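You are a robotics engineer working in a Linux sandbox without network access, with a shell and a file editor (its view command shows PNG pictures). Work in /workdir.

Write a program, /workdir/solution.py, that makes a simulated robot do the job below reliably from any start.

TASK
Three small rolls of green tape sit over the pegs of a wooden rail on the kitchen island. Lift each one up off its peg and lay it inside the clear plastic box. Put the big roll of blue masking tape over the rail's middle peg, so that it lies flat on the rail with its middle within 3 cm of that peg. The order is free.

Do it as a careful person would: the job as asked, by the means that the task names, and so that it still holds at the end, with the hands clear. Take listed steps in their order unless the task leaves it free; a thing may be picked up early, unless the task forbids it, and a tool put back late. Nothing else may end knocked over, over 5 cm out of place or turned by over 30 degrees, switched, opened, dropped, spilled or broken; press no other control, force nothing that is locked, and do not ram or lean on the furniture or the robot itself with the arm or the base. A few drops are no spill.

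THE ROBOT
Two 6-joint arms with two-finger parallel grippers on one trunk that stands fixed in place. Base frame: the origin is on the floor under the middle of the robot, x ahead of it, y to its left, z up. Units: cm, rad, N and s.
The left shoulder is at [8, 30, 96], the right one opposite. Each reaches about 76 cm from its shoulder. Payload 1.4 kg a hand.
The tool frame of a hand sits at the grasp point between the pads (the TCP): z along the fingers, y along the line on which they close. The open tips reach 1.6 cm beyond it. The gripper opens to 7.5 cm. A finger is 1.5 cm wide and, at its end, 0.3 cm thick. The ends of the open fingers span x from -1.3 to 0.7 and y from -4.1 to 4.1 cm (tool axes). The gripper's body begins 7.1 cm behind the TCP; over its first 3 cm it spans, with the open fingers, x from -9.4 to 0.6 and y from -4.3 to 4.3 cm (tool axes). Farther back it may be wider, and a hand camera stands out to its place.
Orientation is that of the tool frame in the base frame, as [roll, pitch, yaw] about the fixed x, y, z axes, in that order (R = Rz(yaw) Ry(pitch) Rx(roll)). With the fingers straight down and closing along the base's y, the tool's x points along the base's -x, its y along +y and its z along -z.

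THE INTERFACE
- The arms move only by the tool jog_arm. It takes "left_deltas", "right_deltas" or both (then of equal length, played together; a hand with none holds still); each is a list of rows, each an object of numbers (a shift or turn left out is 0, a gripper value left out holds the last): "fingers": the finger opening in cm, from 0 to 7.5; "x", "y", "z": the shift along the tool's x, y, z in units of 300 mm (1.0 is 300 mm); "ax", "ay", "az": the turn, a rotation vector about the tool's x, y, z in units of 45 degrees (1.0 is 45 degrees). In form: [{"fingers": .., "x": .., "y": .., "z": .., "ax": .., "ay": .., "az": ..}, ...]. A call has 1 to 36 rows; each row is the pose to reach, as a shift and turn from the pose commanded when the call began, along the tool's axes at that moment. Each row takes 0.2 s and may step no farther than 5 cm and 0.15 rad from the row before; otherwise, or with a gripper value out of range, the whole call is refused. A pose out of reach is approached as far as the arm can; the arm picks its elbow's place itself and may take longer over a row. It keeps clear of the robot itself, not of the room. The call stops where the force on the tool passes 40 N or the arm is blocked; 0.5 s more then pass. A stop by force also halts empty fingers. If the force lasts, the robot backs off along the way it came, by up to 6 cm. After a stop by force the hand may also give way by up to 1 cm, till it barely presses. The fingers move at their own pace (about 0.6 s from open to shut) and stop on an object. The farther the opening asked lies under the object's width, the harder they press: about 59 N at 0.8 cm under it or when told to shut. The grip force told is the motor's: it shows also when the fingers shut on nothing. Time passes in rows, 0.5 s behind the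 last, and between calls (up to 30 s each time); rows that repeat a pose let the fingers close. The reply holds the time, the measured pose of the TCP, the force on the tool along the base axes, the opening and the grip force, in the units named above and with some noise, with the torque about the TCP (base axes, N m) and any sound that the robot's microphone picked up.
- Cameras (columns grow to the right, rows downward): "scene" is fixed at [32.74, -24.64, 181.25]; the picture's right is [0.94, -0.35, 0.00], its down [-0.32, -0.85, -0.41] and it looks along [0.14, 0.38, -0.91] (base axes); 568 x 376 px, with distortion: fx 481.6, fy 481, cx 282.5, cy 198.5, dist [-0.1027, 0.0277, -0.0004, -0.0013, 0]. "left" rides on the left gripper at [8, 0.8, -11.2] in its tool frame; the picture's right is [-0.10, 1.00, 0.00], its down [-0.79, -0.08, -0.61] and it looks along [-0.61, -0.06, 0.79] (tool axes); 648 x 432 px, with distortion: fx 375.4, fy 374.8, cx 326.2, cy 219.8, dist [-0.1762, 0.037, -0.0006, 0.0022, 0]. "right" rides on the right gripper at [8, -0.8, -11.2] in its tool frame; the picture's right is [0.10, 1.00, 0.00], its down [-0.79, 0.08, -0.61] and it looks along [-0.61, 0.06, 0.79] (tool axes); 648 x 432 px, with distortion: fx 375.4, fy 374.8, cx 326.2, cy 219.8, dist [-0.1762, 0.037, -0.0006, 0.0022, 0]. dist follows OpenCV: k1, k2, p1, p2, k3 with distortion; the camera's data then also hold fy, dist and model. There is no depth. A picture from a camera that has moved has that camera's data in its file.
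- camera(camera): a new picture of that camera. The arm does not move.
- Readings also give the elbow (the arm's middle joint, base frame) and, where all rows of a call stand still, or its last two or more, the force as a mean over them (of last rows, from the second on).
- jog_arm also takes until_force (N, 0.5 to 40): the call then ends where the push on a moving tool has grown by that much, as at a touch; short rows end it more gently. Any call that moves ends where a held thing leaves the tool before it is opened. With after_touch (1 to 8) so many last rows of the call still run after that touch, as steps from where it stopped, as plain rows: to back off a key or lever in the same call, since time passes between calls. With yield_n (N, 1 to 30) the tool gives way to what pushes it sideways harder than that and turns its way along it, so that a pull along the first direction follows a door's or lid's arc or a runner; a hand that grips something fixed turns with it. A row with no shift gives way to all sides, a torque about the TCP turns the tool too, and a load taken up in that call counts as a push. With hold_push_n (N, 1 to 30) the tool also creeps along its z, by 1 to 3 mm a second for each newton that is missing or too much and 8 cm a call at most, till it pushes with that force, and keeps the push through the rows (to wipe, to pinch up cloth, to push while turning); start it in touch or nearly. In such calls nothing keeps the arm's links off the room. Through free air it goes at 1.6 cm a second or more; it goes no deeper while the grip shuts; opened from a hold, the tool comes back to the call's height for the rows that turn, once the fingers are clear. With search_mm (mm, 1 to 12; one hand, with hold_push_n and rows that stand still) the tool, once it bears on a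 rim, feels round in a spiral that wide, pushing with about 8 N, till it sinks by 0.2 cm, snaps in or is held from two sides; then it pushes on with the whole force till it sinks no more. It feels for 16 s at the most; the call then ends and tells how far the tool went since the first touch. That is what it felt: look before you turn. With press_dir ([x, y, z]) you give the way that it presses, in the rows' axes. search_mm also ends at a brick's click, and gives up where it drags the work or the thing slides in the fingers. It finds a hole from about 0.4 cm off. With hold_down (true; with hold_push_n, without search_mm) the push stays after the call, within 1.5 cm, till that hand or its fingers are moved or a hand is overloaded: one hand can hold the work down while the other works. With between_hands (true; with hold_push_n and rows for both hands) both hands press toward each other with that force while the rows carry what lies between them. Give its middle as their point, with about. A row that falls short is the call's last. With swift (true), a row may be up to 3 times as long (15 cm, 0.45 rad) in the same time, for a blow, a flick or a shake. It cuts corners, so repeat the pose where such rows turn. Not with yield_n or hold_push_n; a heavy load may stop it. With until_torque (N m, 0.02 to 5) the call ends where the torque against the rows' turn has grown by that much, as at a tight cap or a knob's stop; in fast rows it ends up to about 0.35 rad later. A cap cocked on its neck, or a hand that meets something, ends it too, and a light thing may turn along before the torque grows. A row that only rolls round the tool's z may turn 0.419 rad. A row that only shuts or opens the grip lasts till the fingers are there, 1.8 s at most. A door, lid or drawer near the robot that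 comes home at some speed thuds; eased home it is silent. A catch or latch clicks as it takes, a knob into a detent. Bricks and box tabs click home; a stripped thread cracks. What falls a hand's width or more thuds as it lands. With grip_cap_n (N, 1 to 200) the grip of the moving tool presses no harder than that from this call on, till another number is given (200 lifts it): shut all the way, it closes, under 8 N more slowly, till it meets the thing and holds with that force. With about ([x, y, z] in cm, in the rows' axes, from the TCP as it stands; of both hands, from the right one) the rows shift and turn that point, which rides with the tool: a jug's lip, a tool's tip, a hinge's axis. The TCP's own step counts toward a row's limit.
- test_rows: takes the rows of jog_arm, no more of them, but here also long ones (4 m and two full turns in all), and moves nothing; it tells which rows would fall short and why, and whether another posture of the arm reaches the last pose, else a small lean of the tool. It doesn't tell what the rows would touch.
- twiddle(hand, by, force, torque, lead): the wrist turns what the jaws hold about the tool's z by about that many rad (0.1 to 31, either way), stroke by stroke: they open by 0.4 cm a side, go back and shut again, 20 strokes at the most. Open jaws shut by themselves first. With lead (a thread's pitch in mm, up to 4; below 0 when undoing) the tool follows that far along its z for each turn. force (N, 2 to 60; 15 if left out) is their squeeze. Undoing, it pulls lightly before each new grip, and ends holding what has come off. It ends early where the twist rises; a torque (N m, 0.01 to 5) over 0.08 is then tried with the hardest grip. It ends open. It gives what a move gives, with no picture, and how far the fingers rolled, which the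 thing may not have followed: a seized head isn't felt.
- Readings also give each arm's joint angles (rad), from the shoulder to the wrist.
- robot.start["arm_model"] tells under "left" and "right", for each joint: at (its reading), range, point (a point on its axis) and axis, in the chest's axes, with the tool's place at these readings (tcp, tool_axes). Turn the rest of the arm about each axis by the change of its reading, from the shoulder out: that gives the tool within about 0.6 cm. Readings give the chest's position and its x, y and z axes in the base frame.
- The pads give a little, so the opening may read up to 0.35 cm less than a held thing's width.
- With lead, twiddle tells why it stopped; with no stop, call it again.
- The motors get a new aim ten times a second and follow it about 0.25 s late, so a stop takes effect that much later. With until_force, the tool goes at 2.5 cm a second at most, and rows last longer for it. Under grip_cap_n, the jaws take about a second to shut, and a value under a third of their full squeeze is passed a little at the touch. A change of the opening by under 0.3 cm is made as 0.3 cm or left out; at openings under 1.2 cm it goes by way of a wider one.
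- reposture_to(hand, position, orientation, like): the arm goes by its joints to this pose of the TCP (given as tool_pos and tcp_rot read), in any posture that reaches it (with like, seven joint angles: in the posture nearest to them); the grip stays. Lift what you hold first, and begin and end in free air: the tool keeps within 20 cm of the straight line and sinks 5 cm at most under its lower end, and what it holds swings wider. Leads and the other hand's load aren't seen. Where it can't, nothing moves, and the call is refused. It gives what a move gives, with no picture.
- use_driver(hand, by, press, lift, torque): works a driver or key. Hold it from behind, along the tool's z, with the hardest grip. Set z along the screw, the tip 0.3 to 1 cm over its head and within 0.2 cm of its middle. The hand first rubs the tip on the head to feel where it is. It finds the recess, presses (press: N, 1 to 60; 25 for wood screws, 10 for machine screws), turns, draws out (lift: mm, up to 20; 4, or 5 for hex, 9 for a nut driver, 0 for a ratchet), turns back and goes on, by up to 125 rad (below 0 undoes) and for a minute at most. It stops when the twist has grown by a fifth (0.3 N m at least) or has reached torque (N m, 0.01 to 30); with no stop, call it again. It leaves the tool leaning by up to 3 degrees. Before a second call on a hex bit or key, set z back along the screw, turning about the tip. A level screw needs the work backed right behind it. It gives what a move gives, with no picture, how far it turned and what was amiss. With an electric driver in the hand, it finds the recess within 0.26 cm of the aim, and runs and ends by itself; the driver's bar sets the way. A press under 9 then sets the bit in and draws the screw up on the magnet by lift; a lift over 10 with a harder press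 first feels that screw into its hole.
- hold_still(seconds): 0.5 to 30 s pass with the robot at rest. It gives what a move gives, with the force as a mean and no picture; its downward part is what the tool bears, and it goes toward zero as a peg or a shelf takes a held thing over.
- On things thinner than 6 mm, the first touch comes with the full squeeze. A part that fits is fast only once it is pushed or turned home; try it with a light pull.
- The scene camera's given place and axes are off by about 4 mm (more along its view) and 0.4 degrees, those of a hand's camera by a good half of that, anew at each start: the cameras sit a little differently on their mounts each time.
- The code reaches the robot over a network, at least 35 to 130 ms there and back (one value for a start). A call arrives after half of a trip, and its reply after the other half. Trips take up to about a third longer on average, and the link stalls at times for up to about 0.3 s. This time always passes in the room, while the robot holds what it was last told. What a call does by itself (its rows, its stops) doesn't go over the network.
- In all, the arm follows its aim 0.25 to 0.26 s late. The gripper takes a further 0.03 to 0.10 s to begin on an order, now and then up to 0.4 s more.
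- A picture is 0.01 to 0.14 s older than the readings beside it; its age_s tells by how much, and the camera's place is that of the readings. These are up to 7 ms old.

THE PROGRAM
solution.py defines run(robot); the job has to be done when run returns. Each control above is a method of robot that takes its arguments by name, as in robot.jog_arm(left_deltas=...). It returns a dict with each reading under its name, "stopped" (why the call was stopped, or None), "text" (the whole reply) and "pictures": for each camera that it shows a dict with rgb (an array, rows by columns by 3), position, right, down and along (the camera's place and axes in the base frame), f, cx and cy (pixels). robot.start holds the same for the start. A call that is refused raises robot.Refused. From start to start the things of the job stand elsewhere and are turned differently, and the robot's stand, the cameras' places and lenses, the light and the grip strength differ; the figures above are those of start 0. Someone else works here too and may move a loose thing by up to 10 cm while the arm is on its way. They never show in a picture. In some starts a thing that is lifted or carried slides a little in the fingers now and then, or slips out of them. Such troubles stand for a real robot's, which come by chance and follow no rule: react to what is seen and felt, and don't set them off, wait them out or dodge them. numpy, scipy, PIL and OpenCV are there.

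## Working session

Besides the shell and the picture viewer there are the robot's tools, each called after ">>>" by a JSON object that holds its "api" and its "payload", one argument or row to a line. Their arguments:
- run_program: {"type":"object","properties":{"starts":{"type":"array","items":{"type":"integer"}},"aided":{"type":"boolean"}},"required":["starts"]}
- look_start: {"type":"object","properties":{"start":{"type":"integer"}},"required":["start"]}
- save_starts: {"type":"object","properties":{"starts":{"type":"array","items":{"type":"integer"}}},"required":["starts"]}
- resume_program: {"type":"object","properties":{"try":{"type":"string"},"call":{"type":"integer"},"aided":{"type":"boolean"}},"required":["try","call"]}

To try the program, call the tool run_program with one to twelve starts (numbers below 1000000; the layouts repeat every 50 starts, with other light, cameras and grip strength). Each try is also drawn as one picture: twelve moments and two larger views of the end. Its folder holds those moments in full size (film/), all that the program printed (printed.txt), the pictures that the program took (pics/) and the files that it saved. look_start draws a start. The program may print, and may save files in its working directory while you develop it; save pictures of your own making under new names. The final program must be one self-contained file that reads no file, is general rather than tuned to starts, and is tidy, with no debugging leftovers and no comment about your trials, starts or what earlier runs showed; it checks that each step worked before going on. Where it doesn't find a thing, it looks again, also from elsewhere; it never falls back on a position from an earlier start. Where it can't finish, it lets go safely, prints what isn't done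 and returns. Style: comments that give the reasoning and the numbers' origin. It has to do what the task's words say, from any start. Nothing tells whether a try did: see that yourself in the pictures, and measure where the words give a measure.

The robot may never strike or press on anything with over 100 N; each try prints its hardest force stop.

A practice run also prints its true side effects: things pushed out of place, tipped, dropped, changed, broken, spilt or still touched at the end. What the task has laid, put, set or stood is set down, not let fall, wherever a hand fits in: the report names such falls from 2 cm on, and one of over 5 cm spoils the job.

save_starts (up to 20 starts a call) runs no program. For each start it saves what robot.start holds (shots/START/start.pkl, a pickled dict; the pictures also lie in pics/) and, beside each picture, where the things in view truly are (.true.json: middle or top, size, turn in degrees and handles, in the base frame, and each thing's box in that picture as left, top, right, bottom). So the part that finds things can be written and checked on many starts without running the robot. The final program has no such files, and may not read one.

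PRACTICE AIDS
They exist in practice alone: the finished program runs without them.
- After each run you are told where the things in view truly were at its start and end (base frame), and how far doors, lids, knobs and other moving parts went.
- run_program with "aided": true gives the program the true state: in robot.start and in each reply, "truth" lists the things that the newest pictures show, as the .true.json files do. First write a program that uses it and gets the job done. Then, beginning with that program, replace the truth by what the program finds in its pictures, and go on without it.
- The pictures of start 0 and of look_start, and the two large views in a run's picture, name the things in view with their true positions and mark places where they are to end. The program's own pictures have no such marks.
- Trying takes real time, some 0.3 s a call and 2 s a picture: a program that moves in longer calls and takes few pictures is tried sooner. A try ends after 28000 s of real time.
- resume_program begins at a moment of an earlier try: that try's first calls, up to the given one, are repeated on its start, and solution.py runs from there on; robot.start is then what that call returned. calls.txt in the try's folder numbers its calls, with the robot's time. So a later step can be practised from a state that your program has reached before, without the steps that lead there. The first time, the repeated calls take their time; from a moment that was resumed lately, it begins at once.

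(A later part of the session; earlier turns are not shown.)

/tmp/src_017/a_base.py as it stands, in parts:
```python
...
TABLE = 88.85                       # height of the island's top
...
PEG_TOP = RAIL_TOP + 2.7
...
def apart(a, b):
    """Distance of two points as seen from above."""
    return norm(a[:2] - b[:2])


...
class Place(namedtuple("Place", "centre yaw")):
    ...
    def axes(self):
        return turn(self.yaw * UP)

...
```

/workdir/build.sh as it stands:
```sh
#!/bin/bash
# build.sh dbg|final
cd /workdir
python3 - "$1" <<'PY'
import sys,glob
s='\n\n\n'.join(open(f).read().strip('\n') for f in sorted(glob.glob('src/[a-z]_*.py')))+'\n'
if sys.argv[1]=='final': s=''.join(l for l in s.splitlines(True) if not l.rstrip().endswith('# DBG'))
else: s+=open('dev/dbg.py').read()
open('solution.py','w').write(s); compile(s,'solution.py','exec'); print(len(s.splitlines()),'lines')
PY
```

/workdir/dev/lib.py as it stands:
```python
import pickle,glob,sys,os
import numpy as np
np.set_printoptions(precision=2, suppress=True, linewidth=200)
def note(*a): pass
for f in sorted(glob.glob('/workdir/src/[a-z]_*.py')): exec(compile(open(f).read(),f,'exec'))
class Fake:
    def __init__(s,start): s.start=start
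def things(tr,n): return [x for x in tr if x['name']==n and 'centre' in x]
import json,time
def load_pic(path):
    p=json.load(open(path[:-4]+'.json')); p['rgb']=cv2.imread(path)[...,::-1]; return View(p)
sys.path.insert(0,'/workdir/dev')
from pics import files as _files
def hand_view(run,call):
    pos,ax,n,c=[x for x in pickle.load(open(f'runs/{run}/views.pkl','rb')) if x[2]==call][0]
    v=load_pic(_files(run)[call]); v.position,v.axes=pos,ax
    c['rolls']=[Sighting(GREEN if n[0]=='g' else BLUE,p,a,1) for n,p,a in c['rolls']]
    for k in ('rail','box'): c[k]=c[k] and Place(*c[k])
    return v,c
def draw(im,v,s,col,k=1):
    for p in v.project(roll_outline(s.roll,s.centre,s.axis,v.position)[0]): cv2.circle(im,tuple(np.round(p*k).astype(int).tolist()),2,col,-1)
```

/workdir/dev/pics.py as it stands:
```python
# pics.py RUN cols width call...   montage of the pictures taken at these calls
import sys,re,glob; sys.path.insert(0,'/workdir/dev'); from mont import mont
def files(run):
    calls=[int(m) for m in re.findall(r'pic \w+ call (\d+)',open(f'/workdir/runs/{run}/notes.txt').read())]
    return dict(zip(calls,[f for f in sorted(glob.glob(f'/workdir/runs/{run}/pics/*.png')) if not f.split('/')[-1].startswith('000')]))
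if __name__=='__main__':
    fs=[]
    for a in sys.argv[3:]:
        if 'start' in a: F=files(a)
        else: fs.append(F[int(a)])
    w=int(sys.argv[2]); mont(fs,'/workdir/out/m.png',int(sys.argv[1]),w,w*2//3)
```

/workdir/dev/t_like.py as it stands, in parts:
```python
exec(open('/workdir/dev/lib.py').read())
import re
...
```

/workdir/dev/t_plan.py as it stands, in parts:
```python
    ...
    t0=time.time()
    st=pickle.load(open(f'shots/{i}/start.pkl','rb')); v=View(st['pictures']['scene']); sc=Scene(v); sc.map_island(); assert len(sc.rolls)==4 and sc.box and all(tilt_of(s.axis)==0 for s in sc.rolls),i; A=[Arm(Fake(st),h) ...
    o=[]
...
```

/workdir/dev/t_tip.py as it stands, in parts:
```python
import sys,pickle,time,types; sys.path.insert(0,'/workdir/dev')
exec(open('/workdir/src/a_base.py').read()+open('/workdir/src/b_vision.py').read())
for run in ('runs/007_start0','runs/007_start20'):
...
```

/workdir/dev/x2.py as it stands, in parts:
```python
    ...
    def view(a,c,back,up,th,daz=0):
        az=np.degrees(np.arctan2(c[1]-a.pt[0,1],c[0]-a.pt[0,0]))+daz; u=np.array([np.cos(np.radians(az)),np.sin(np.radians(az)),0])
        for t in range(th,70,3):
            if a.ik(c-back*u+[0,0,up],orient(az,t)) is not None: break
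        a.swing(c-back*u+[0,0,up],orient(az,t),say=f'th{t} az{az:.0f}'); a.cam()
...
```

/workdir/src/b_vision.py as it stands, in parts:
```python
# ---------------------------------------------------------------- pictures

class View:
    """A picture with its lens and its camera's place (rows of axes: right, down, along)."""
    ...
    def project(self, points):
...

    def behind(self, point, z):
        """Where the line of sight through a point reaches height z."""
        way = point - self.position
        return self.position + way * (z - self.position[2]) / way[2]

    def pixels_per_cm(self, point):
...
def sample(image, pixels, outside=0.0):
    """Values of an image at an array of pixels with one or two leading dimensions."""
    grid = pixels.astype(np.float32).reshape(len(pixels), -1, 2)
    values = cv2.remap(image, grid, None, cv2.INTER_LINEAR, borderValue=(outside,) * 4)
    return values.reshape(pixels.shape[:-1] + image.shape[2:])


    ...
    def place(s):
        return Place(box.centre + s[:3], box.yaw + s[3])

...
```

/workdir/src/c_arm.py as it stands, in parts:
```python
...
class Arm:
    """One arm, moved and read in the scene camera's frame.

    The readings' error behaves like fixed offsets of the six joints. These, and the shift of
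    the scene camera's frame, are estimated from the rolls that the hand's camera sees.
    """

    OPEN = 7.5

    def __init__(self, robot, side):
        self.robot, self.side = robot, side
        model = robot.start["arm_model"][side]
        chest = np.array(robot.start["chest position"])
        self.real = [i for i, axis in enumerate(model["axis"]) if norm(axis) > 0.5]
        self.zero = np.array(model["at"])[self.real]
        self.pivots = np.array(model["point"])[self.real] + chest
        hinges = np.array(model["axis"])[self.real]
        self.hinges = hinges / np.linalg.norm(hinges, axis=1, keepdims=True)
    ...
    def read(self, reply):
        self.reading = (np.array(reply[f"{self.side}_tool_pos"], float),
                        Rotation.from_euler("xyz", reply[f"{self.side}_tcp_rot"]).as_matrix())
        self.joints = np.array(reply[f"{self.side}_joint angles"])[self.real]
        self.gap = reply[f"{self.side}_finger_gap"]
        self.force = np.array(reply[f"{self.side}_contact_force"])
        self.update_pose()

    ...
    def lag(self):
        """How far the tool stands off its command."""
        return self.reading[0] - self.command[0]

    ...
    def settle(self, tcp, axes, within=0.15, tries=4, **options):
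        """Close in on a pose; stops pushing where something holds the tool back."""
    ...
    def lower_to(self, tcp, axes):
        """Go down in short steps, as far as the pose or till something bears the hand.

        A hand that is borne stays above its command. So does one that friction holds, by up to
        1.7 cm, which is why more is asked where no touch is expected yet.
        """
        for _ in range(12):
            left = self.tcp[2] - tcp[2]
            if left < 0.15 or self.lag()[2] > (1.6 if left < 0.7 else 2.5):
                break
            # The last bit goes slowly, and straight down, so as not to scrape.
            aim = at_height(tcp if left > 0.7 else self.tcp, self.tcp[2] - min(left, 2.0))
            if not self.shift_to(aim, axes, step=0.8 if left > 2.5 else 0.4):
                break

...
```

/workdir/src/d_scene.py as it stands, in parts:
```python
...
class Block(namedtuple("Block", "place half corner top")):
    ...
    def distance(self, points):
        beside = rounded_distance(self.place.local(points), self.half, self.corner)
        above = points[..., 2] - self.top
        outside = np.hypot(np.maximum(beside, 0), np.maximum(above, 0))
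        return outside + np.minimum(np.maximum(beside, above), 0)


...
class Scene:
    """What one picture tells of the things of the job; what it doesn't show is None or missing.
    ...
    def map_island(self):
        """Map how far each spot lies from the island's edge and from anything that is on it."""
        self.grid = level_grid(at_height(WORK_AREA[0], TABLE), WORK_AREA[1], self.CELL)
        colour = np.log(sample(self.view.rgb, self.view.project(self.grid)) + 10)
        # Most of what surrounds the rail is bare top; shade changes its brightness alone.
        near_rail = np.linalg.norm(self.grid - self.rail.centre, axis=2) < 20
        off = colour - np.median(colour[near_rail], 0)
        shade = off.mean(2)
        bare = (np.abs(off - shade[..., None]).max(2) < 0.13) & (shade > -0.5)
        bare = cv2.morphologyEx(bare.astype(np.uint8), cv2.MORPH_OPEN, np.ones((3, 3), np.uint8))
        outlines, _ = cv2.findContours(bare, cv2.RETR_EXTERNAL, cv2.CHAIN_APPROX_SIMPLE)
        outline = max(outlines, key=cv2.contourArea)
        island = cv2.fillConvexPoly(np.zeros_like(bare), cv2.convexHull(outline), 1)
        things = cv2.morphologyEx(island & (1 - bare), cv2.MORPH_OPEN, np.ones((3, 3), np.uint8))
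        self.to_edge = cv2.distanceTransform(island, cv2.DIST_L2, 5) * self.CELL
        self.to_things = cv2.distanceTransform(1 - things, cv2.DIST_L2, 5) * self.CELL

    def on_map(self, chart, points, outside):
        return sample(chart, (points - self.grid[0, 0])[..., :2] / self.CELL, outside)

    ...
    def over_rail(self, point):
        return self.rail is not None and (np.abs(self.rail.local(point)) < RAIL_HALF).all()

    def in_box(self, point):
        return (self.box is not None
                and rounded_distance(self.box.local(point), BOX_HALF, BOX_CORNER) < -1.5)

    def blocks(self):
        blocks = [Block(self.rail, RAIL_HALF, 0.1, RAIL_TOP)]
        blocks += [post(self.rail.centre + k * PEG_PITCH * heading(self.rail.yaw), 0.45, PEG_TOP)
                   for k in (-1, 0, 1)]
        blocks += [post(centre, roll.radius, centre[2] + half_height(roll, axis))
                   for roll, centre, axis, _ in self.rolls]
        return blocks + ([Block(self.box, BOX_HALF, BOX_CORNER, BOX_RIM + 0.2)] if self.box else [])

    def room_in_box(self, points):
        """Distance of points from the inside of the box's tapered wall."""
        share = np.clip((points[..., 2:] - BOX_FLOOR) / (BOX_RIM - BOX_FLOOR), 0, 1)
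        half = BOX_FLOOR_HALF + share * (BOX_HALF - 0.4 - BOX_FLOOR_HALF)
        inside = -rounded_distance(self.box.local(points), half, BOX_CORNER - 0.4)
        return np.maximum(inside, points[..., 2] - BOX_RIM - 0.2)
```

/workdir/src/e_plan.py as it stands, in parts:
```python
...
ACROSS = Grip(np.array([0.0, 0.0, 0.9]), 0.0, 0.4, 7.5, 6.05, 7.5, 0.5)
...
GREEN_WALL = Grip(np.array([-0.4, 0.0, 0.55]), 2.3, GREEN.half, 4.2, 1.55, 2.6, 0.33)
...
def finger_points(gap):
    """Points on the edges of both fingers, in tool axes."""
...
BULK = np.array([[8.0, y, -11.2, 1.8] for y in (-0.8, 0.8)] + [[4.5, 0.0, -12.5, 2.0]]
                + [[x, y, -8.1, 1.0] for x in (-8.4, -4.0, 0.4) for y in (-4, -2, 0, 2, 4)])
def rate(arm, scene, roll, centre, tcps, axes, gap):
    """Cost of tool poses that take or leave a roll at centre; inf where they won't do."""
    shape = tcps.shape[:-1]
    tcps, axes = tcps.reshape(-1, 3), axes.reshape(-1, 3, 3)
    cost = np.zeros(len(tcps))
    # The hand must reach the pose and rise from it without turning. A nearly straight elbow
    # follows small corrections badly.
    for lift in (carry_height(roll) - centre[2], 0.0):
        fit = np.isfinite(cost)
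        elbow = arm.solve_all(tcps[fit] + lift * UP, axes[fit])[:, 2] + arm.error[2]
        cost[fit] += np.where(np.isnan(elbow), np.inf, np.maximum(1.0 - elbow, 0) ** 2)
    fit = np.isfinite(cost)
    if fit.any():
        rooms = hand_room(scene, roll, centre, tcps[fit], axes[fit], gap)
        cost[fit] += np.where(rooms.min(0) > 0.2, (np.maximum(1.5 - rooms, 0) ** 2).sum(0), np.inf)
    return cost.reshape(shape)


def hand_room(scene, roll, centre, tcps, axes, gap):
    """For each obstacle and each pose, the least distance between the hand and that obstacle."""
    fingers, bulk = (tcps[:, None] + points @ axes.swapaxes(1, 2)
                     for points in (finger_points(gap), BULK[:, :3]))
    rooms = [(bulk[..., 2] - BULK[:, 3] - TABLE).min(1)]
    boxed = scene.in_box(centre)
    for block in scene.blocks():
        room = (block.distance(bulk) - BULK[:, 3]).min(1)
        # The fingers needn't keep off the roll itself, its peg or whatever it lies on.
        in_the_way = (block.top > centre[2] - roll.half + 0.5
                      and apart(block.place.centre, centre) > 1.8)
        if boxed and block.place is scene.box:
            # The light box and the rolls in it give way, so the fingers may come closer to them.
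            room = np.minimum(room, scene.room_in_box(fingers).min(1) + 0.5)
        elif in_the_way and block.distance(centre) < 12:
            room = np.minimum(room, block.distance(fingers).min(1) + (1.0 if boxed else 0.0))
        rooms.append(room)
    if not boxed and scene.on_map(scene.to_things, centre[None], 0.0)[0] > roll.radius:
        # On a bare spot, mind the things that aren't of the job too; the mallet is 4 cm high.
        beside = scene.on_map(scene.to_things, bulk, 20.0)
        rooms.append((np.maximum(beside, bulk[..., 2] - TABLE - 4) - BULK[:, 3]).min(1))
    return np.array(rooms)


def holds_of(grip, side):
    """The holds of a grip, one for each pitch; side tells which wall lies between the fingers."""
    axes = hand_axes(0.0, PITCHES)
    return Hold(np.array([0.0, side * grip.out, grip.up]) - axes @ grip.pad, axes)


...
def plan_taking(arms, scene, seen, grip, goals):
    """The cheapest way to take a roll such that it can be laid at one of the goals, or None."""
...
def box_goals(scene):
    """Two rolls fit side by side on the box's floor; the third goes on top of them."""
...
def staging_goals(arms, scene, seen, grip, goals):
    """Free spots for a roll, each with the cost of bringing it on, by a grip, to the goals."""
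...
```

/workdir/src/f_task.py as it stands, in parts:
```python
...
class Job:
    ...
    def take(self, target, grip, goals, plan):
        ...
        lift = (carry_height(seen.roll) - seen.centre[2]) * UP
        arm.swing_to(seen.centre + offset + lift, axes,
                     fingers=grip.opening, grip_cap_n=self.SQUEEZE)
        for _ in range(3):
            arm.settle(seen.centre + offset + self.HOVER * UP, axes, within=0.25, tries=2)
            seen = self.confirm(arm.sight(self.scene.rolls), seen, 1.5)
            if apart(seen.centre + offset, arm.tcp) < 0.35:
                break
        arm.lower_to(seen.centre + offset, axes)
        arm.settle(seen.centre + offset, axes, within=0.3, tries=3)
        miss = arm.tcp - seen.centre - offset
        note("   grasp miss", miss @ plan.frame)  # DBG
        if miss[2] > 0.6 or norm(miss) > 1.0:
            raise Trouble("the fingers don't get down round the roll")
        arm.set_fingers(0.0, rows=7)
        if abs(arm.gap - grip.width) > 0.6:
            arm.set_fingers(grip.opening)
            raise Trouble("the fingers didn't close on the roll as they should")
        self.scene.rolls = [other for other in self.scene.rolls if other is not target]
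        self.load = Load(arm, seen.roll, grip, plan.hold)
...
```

View /workdir/out/m.png

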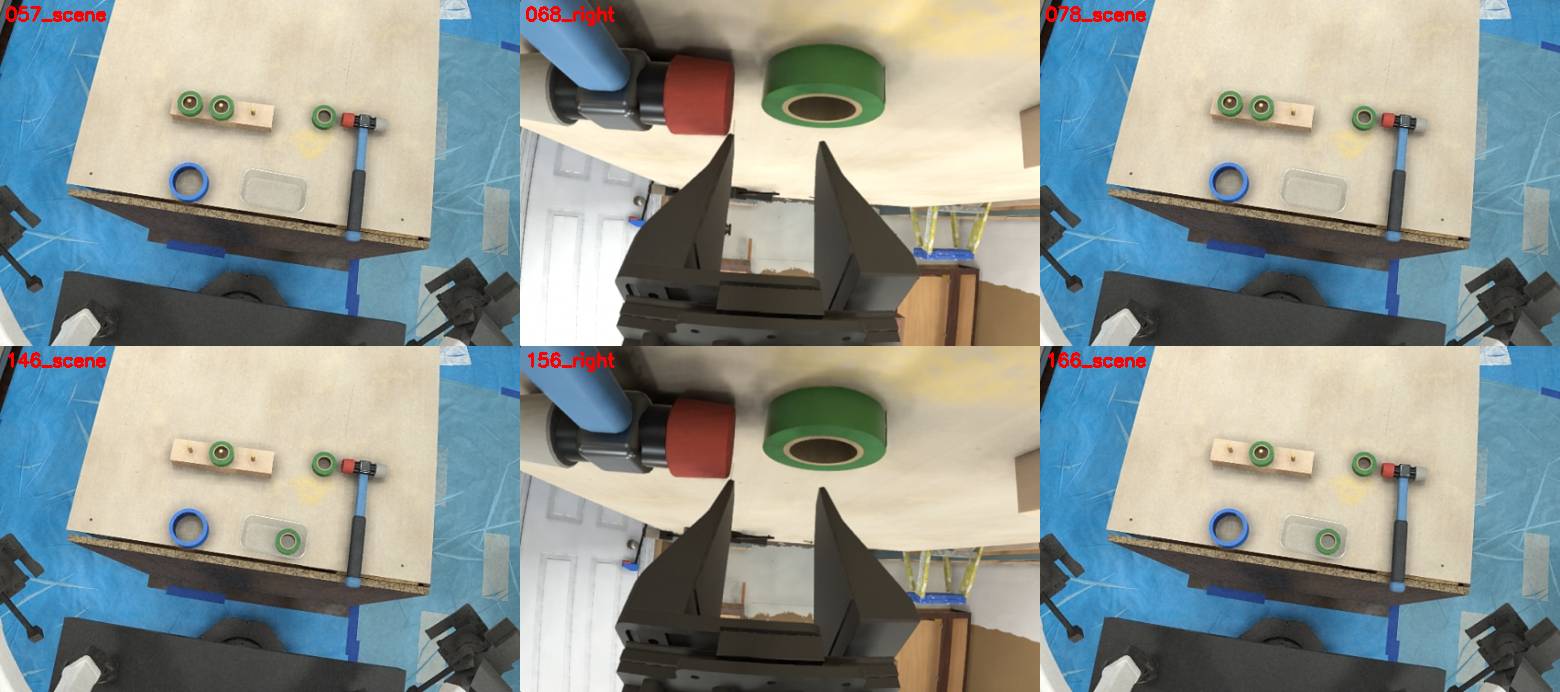

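```bash
cd /workdir; cat > /tmp/rep.py <<'E'
def rep(p, pairs):
    s=open(p).read()
    for a,b in pairs:
        assert s.count(a)==1,(p,a,s.count(a))
        s=s.replace(a,b)
    open(p,'w').write(s)
E
cat > /tmp/e1.py <<'E'
exec(open('/tmp/rep.py').read())
rep('src/b_vision.py',[('''    def behind(self, point, z):
        """Where the line of sight through a point reaches height z."""
        way = point - self.position
        return self.position + way * (z - self.position[2]) / way[2]
''','''    def behind(self, points, z):
        """Where the lines of sight through points reach height z."""
        way = points - self.position
        return self.position + way * (z - self.position[2]) / way[..., 2:]
''')])
rep('src/d_scene.py',[
('''        """Map how far each spot lies from the island's edge and from anything that is on it."""''',
 '''        """Map how far each spot lies from the island's edge and from things not of the job."""'''),
('''        things = cv2.morphologyEx(island & (1 - bare), cv2.MORPH_OPEN, np.ones((3, 3), np.uint8))
''','''        things = island & (1 - bare)
        for block, z in product(self.blocks(), np.arange(TABLE, PEG_TOP, 1.0)):
            things[block.distance(self.view.behind(self.grid, z)) < 0.8] = 0
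        things = cv2.morphologyEx(things, cv2.MORPH_OPEN, np.ones((3, 3), np.uint8))
'''),
('''    def room_in_box(self, points):''','''    def room_from_others(self, points):
        """Distance of points from things not of the job, taken to be 4 cm high like the mallet."""
        return np.maximum(self.on_map(self.to_things, points, 20.0), points[..., 2] - TABLE - 4)

    def room_in_box(self, points):'''),
])
s=open('src/e_plan.py').read()
a=s.index('    if fit.any():\n        rooms = hand_room'); b=s.index('def holds_of')
s=s[:a]+'''    if fit.any():
        cost[fit] += crowding(scene, roll, centre, tcps[fit], axes[fit], gap)
    return cost.reshape(shape)


def crowding(scene, roll, centre, tcps, axes, gap):
    """For each pose, a cost that grows as the hand nears things; inf where it would touch."""
    fingers, bulk = (tcps[:, None] + points @ axes.swapaxes(1, 2)
                     for points in (finger_points(gap), BULK[:, :3]))
    rooms = [(bulk[..., 2] - BULK[:, 3] - TABLE).min(1)]
    boxed = scene.in_box(centre)
    for block in scene.blocks():
        room = (block.distance(bulk) - BULK[:, 3]).min(1)
        # The fingers needn't keep off the roll itself, its peg or whatever it lies on.
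        in_the_way = (block.top > centre[2] - roll.half + 0.5
                      and apart(block.place.centre, centre) > 1.8)
        if boxed and block.place is scene.box:
            # The light box and the rolls in it give way, so the fingers may come closer to them.
            room = np.minimum(room, scene.room_in_box(fingers).min(1) + 0.5)
        elif in_the_way and block.distance(centre) < 12:
            room = np.minimum(room, block.distance(fingers).min(1) + (1.0 if boxed else 0.0))
        rooms.append(room)
    cost = np.where(np.min(rooms, 0) > 0.2, (np.maximum(1.5 - np.array(rooms), 0) ** 2).sum(0), np.inf)
    # Other things are known from their colour alone. They may be stains or shadows, so they
    # make a pose dear but don't rule it out.
    room = (scene.room_from_others(bulk) - BULK[:, 3]).min(1)
    if not boxed and not scene.over_rail(centre):
        room = np.minimum(room, scene.room_from_others(fingers).min(1))
    return cost + 3 * np.clip(1.5 - room, 0, 1.5) ** 2


'''+s[b:]
s=s.replace('''    cost = np.where(np.min(rooms, 0) > 0.2, (np.maximum(1.5 - np.array(rooms), 0) ** 2).sum(0), np.inf)
''','''    rooms = np.array(rooms)
    cost = np.where(rooms.min(0) > 0.2, (np.maximum(1.5 - rooms, 0) ** 2).sum(0), np.inf)
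''')
open('src/e_plan.py','w').write(s)
rep('src/f_task.py',[('''        arm.lower_to(seen.centre + offset, axes)
        arm.settle(seen.centre + offset, axes, within=0.3, tries=3)
''','''        arm.lower_to(seen.centre + offset, axes)
        if arm.lag()[2] < Arm.BORNE:
            arm.settle(seen.centre + offset, axes, within=0.3, tries=3)
''')])
rep('src/c_arm.py',[('''    OPEN = 7.5
''','''    OPEN = 7.5
    BORNE = 2.5         # a hand that stands this far above its command rests on something
'''),('(1.6 if left < 0.7 else 2.5)','(1.6 if left < 0.7 else self.BORNE)')])
E
python3 /tmp/e1.py; ./build.sh dbg; cat dev/mont.py | head -20; cat > dev/t_things.py <<'E'
exec(open('/workdir/dev/lib.py').read())
ims=[]
for i in range(int(sys.argv[1]),60,2):
    st=pickle.load(open(f'shots/{i}/start.pkl','rb')); v=View(st['pictures']['scene']); sc=Scene(v); t0=time.time(); sc.map_island(); dt=time.time()-t0
    im=sample(v.rgb,v.project(sc.grid)).astype(np.uint8)[...,::-1].copy()
    im[sc.to_things==0]=(255,0,255); im[sc.to_edge==0]//=3
    im=np.ascontiguousarray(np.rot90(im,1)[:,::-1]); cv2.putText(im,str(i),(2,12),0,.45,(0,0,255),1); ims.append(im)
print(dt)
cv2.imwrite(f'out/things{sys.argv[1]}.png',np.vstack([np.hstack(ims[k:k+6]) for k in range(0,30,6)]))
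E
export OMP_NUM_THREADS=1; python3 dev/t_things.py 0 & python3 dev/t_things.py 1; wait; python3 -c "
import cv2,numpy as np
cv2.imwrite('/workdir/out/m.png',np.vstack([cv2.imread(f'/workdir/out/things{k}.png') for k in (0,1)]))"
```

```text
1720 lines
import sys,cv2,numpy as np,glob,os
def mont(files,out,cols=3,w=648,h=432):
    ims=[]
    for f in files:
        im=cv2.resize(cv2.imread(f),(w,h),interpolation=cv2.INTER_AREA); cv2.putText(im,os.path.basename(f)[:-4],(5,20),0,0.6,(0,0,255),2); ims.append(im)
    while len(ims)%cols: ims.append(ims[0]*0)
    cv2.imwrite(out,np.vstack([np.hstack(ims[i:i+cols]) for i in range(0,len(ims),cols)]))
if __name__=='__main__':
    d=sys.argv[1]; fs=[]
    for a in sys.argv[4:]: fs+=sorted(glob.glob(f'{d}/pics/{a}*.png'))
    w=int(sys.argv[3])
    mont(fs,'/workdir/out/m.png',int(sys.argv[2]),w,w*2//3)
0.14162468910217285
0.13864398002624512
```

View /workdir/out/m.png

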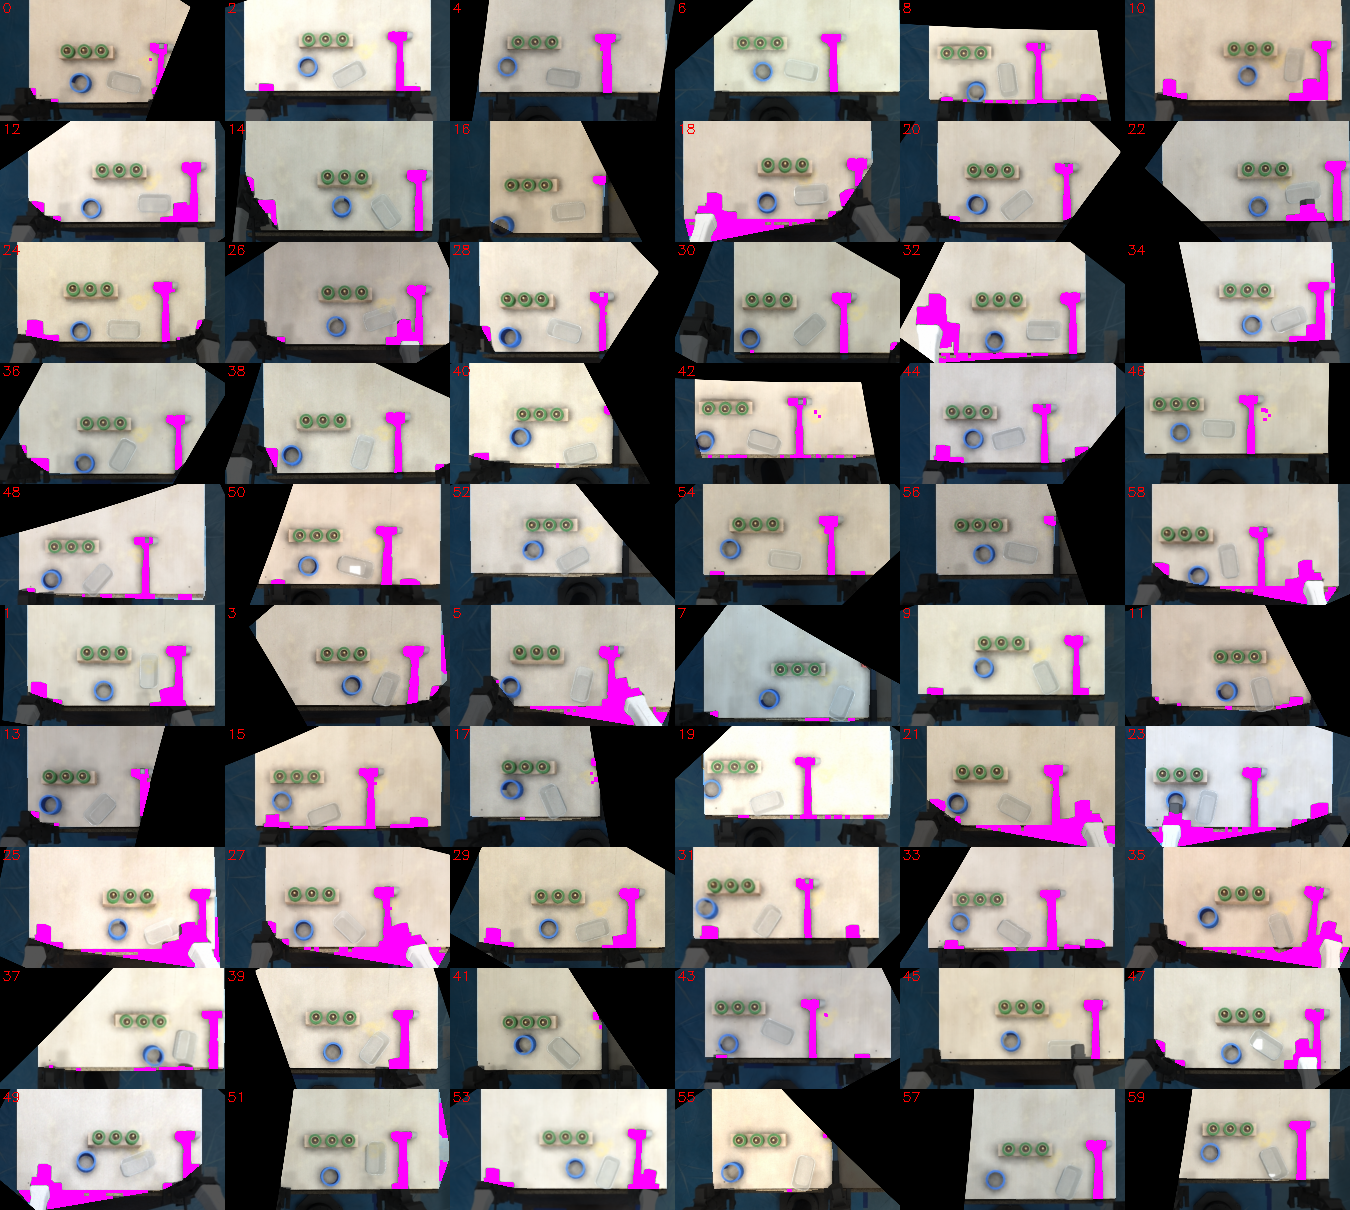

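```bash
cd /workdir; cat > /tmp/e1.py <<'E'
exec(open('/tmp/rep.py').read())
rep('src/d_scene.py',[
('''        outlines, _ = cv2.findContours(bare, cv2.RETR_EXTERNAL, cv2.CHAIN_APPROX_SIMPLE)
''','''        # A long thing like the mallet's handle may cut the bare top in two; 6 cm are bridged.
        joined = cv2.morphologyEx(bare, cv2.MORPH_CLOSE, np.ones((13, 13), np.uint8), borderValue=0)
        outlines, _ = cv2.findContours(joined | bare, cv2.RETR_EXTERNAL, cv2.CHAIN_APPROX_SIMPLE)
''')])
E
python3 /tmp/e1.py; ./build.sh dbg; cat > dev/t_things2.py <<'E'
exec(open('/workdir/dev/lib.py').read())
ims=[]
runs=[os.path.basename(d) for d in sorted(glob.glob('runs/01[678]_start*'))]
for r in runs[int(sys.argv[1])::2]:
    fs=[f for f in _files(r).values() if 'scene' in f]
    v=load_pic(fs[1]); sc=Scene(v,last=Scene(load_pic(fs[0])))
    if not sc.rail: print(r,'no rail'); continue
    sc.map_island()
    im=sample(v.rgb,v.project(sc.grid)).astype(np.uint8)[...,::-1].copy()
    im[sc.to_things==0]=(255,0,255); im[sc.to_edge==0]//=3
    im=np.ascontiguousarray(np.rot90(im,1)[:,::-1]); cv2.putText(im,r[9:],(2,12),0,.45,(0,0,255),1); ims.append(im)
while len(ims)%5: ims.append(ims[0]*0)
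cv2.imwrite(f'out/things{sys.argv[1]}.png',np.vstack([np.hstack(ims[k:k+5]) for k in range(0,len(ims),5)]))
E
export OMP_NUM_THREADS=1; python3 dev/t_things2.py 0 & python3 dev/t_things2.py 1; wait; python3 -c "
import cv2,numpy as np
cv2.imwrite('/workdir/out/m.png',np.vstack([cv2.imread(f'/workdir/out/things{k}.png') for k in (0,1)]))"
```

```text
1722 lines
```

View /workdir/out/m.png

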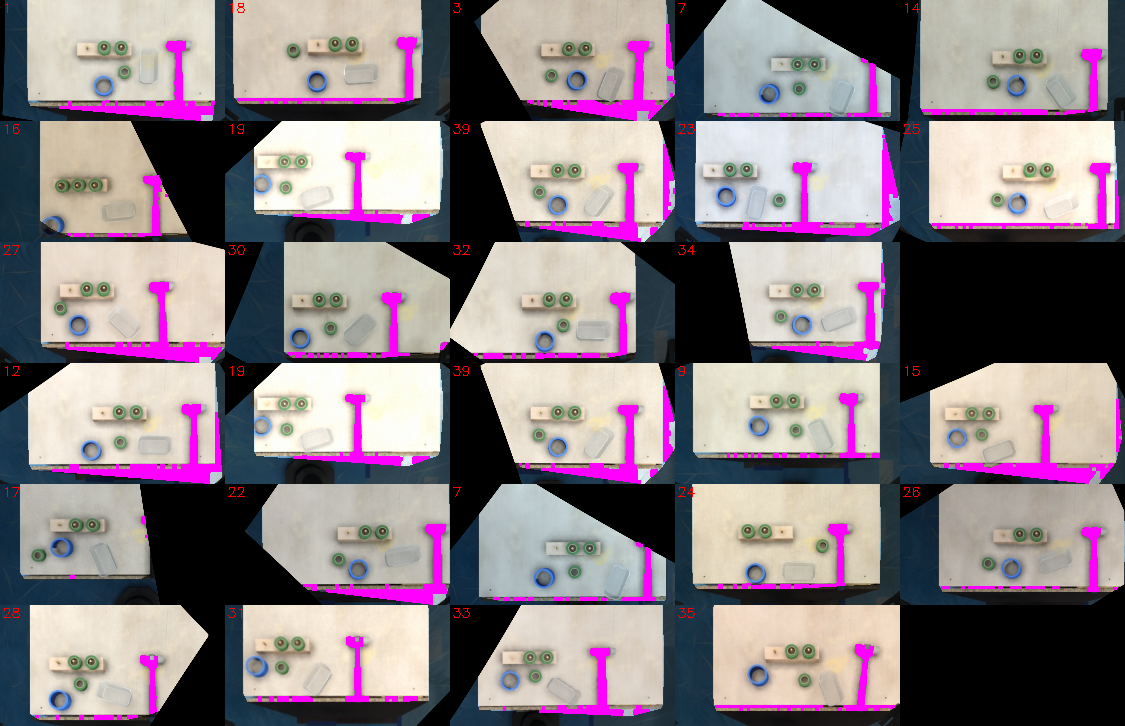

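```bash
cd /workdir; cat > /tmp/e1.py <<'E'
exec(open('/tmp/rep.py').read())
rep('src/d_scene.py',[
('''        # A long thing like the mallet's handle may cut the bare top in two; 6 cm are bridged.
        joined = cv2.morphologyEx(bare, cv2.MORPH_CLOSE, np.ones((13, 13), np.uint8), borderValue=0)
''','''        # A long thing may cut the bare top into a left and a right part; 5 cm are bridged.
        joined = cv2.morphologyEx(bare, cv2.MORPH_CLOSE, np.ones((11, 1), np.uint8), borderValue=0)
''')])
E
python3 /tmp/e1.py; ./build.sh dbg; export OMP_NUM_THREADS=1; python3 dev/t_things2.py 0 & python3 dev/t_things2.py 1; wait; python3 -c "
import cv2,numpy as np
cv2.imwrite('/workdir/out/m.png',np.vstack([cv2.imread(f'/workdir/out/things{k}.png') for k in (0,1)]))"
```

```text
1722 lines
```

View /workdir/out/m.png

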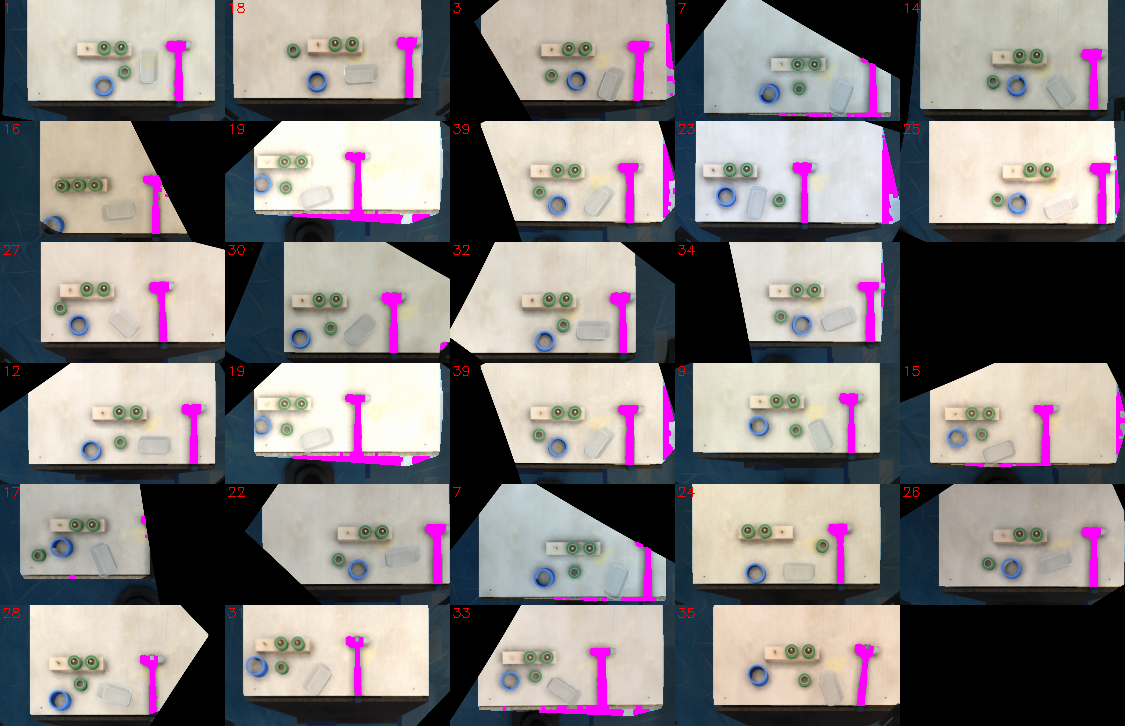

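```bash
cd /workdir; cat > dev/t_24.py <<'E'
exec(open('/workdir/dev/lib.py').read())
st=pickle.load(open('shots/24/start.pkl','rb')); A=[Arm(Fake(st),h) for h in('left','right')]
for call in (44,120,212):
    sc=Scene(load_pic(_files('018_start24')[call])); sc.map_island()
    s=[s for s in sc.rolls if s.centre[1]<-12][0]
    for g,goals in ((GREEN_WALL,box_goals(sc)),(ACROSS,staging_goals(A,sc,s,GREEN_WALL,box_goals(sc)))):
        p=plan_taking(A,sc,s,g,goals)
        print(call,s.centre,p and (round(p.cost,2),p.arm.side,p.hold.tcp,np.degrees(np.arctan2(*p.frame[1::-1,0])).round()))
E
export OMP_NUM_THREADS=1; python3 dev/t_24.py; (timeout 500 python3 dev/t_plan.py 0 2 > out/p0.txt 2>&1 & timeout 500 python3 dev/t_plan.py 1 2 > out/p1.txt 2>&1; wait); cat out/p0.txt out/p1.txt
```

```text
44 [ 65.62 -15.88  89.8 ] (np.float64(1.14), 'right', array([-0.67,  2.3 ,  1.06]), np.float64(23.0))
44 [ 65.62 -15.88  89.8 ] (np.float64(7.55), 'right', array([-0.64,  0.  ,  1.04]), np.float64(13.0))
120 [ 65.39 -15.91  89.8 ] (np.float64(3.14), 'right', array([-0.67,  2.3 ,  1.06]), np.float64(23.0))
120 [ 65.39 -15.91  89.8 ] (np.float64(5.07), 'right', array([-0.69,  0.  ,  0.98]), np.float64(-17.0))
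212 [ 65.38 -15.92  89.8 ] (np.float64(0.63), 'right', array([-0.67,  2.3 ,  1.06]), np.float64(23.0))
212 [ 65.38 -15.92  89.8 ] (np.float64(2.4), 'right', array([-0.69,  0.  ,  0.98]), np.float64(-17.0))
0 l1.2>l35/0,0.7 l1.8>l35/0,1.6 l0.8>l35/0,0.1 | 0.2 12s
2 l2.2>l35/10,1.2 l3.4>l20/20,1.6 r2.7>r30/0,0.0 | 1.1 15s
6 l2.5>l35/10,1.9 l3.4>l25/20,2.7 l3.1>l40/0,0.3 | 0.4 13s
10 l1.8>r30/0,0.7 r2.7>r15/10,0.8 r0.8>r30/0,0.2 | 0.3 10s
18 l2.3>l40/10,2.3 r2.9>r40/10,1.3 l2.1>l35/10,0.7 | 1.0 15s
26 l1.3>r50/20,4.7 l2.2>r50/20,5.9 r1.1>r35/0,0.2 | 0.4 14s
1 l1.2>r30/0,0.6 l1.8>r30/10,1.4 r0.9>r30/0,0.2 | 0.3 12s
3 l1.1>r40/10,0.6 l2.4>r35/10,1.3 r0.7>r40/0,0.2 | 0.4 14s
5 l1.1>r25/0,0.2 l1.5>l20/20,1.6 l0.6>l40/0,0.3 | 0.2 12s
9 l2.1>r35/0,0.9 l3.4>r35/10,1.6 r1.5>r40/0,0.3 | 1.1 13s
11 l1.8>l35/10,1.4 r2.1>r10/0,0.6 l1.2>l40/0,0.2 | 0.7 15s
25 l1.2>r35/10,1.6 r2.0>r50/20,2.3 r0.8>r30/0,0.2 | 0.4 14s
29 l2.0>l40/10,2.8 r2.4>r40/10,0.8 r1.2>r40/0,0.2 | 0.3 13s
39 l1.8>r50/10,1.6 r2.6>r20/0,0.4 r1.2>r25/0,0.0 | 0.3 13s
47 l1.8>r45/0,2.9 l3.7>r35/10,3.9 r1.0>r30/0,0.1 | 1.1 15s
```

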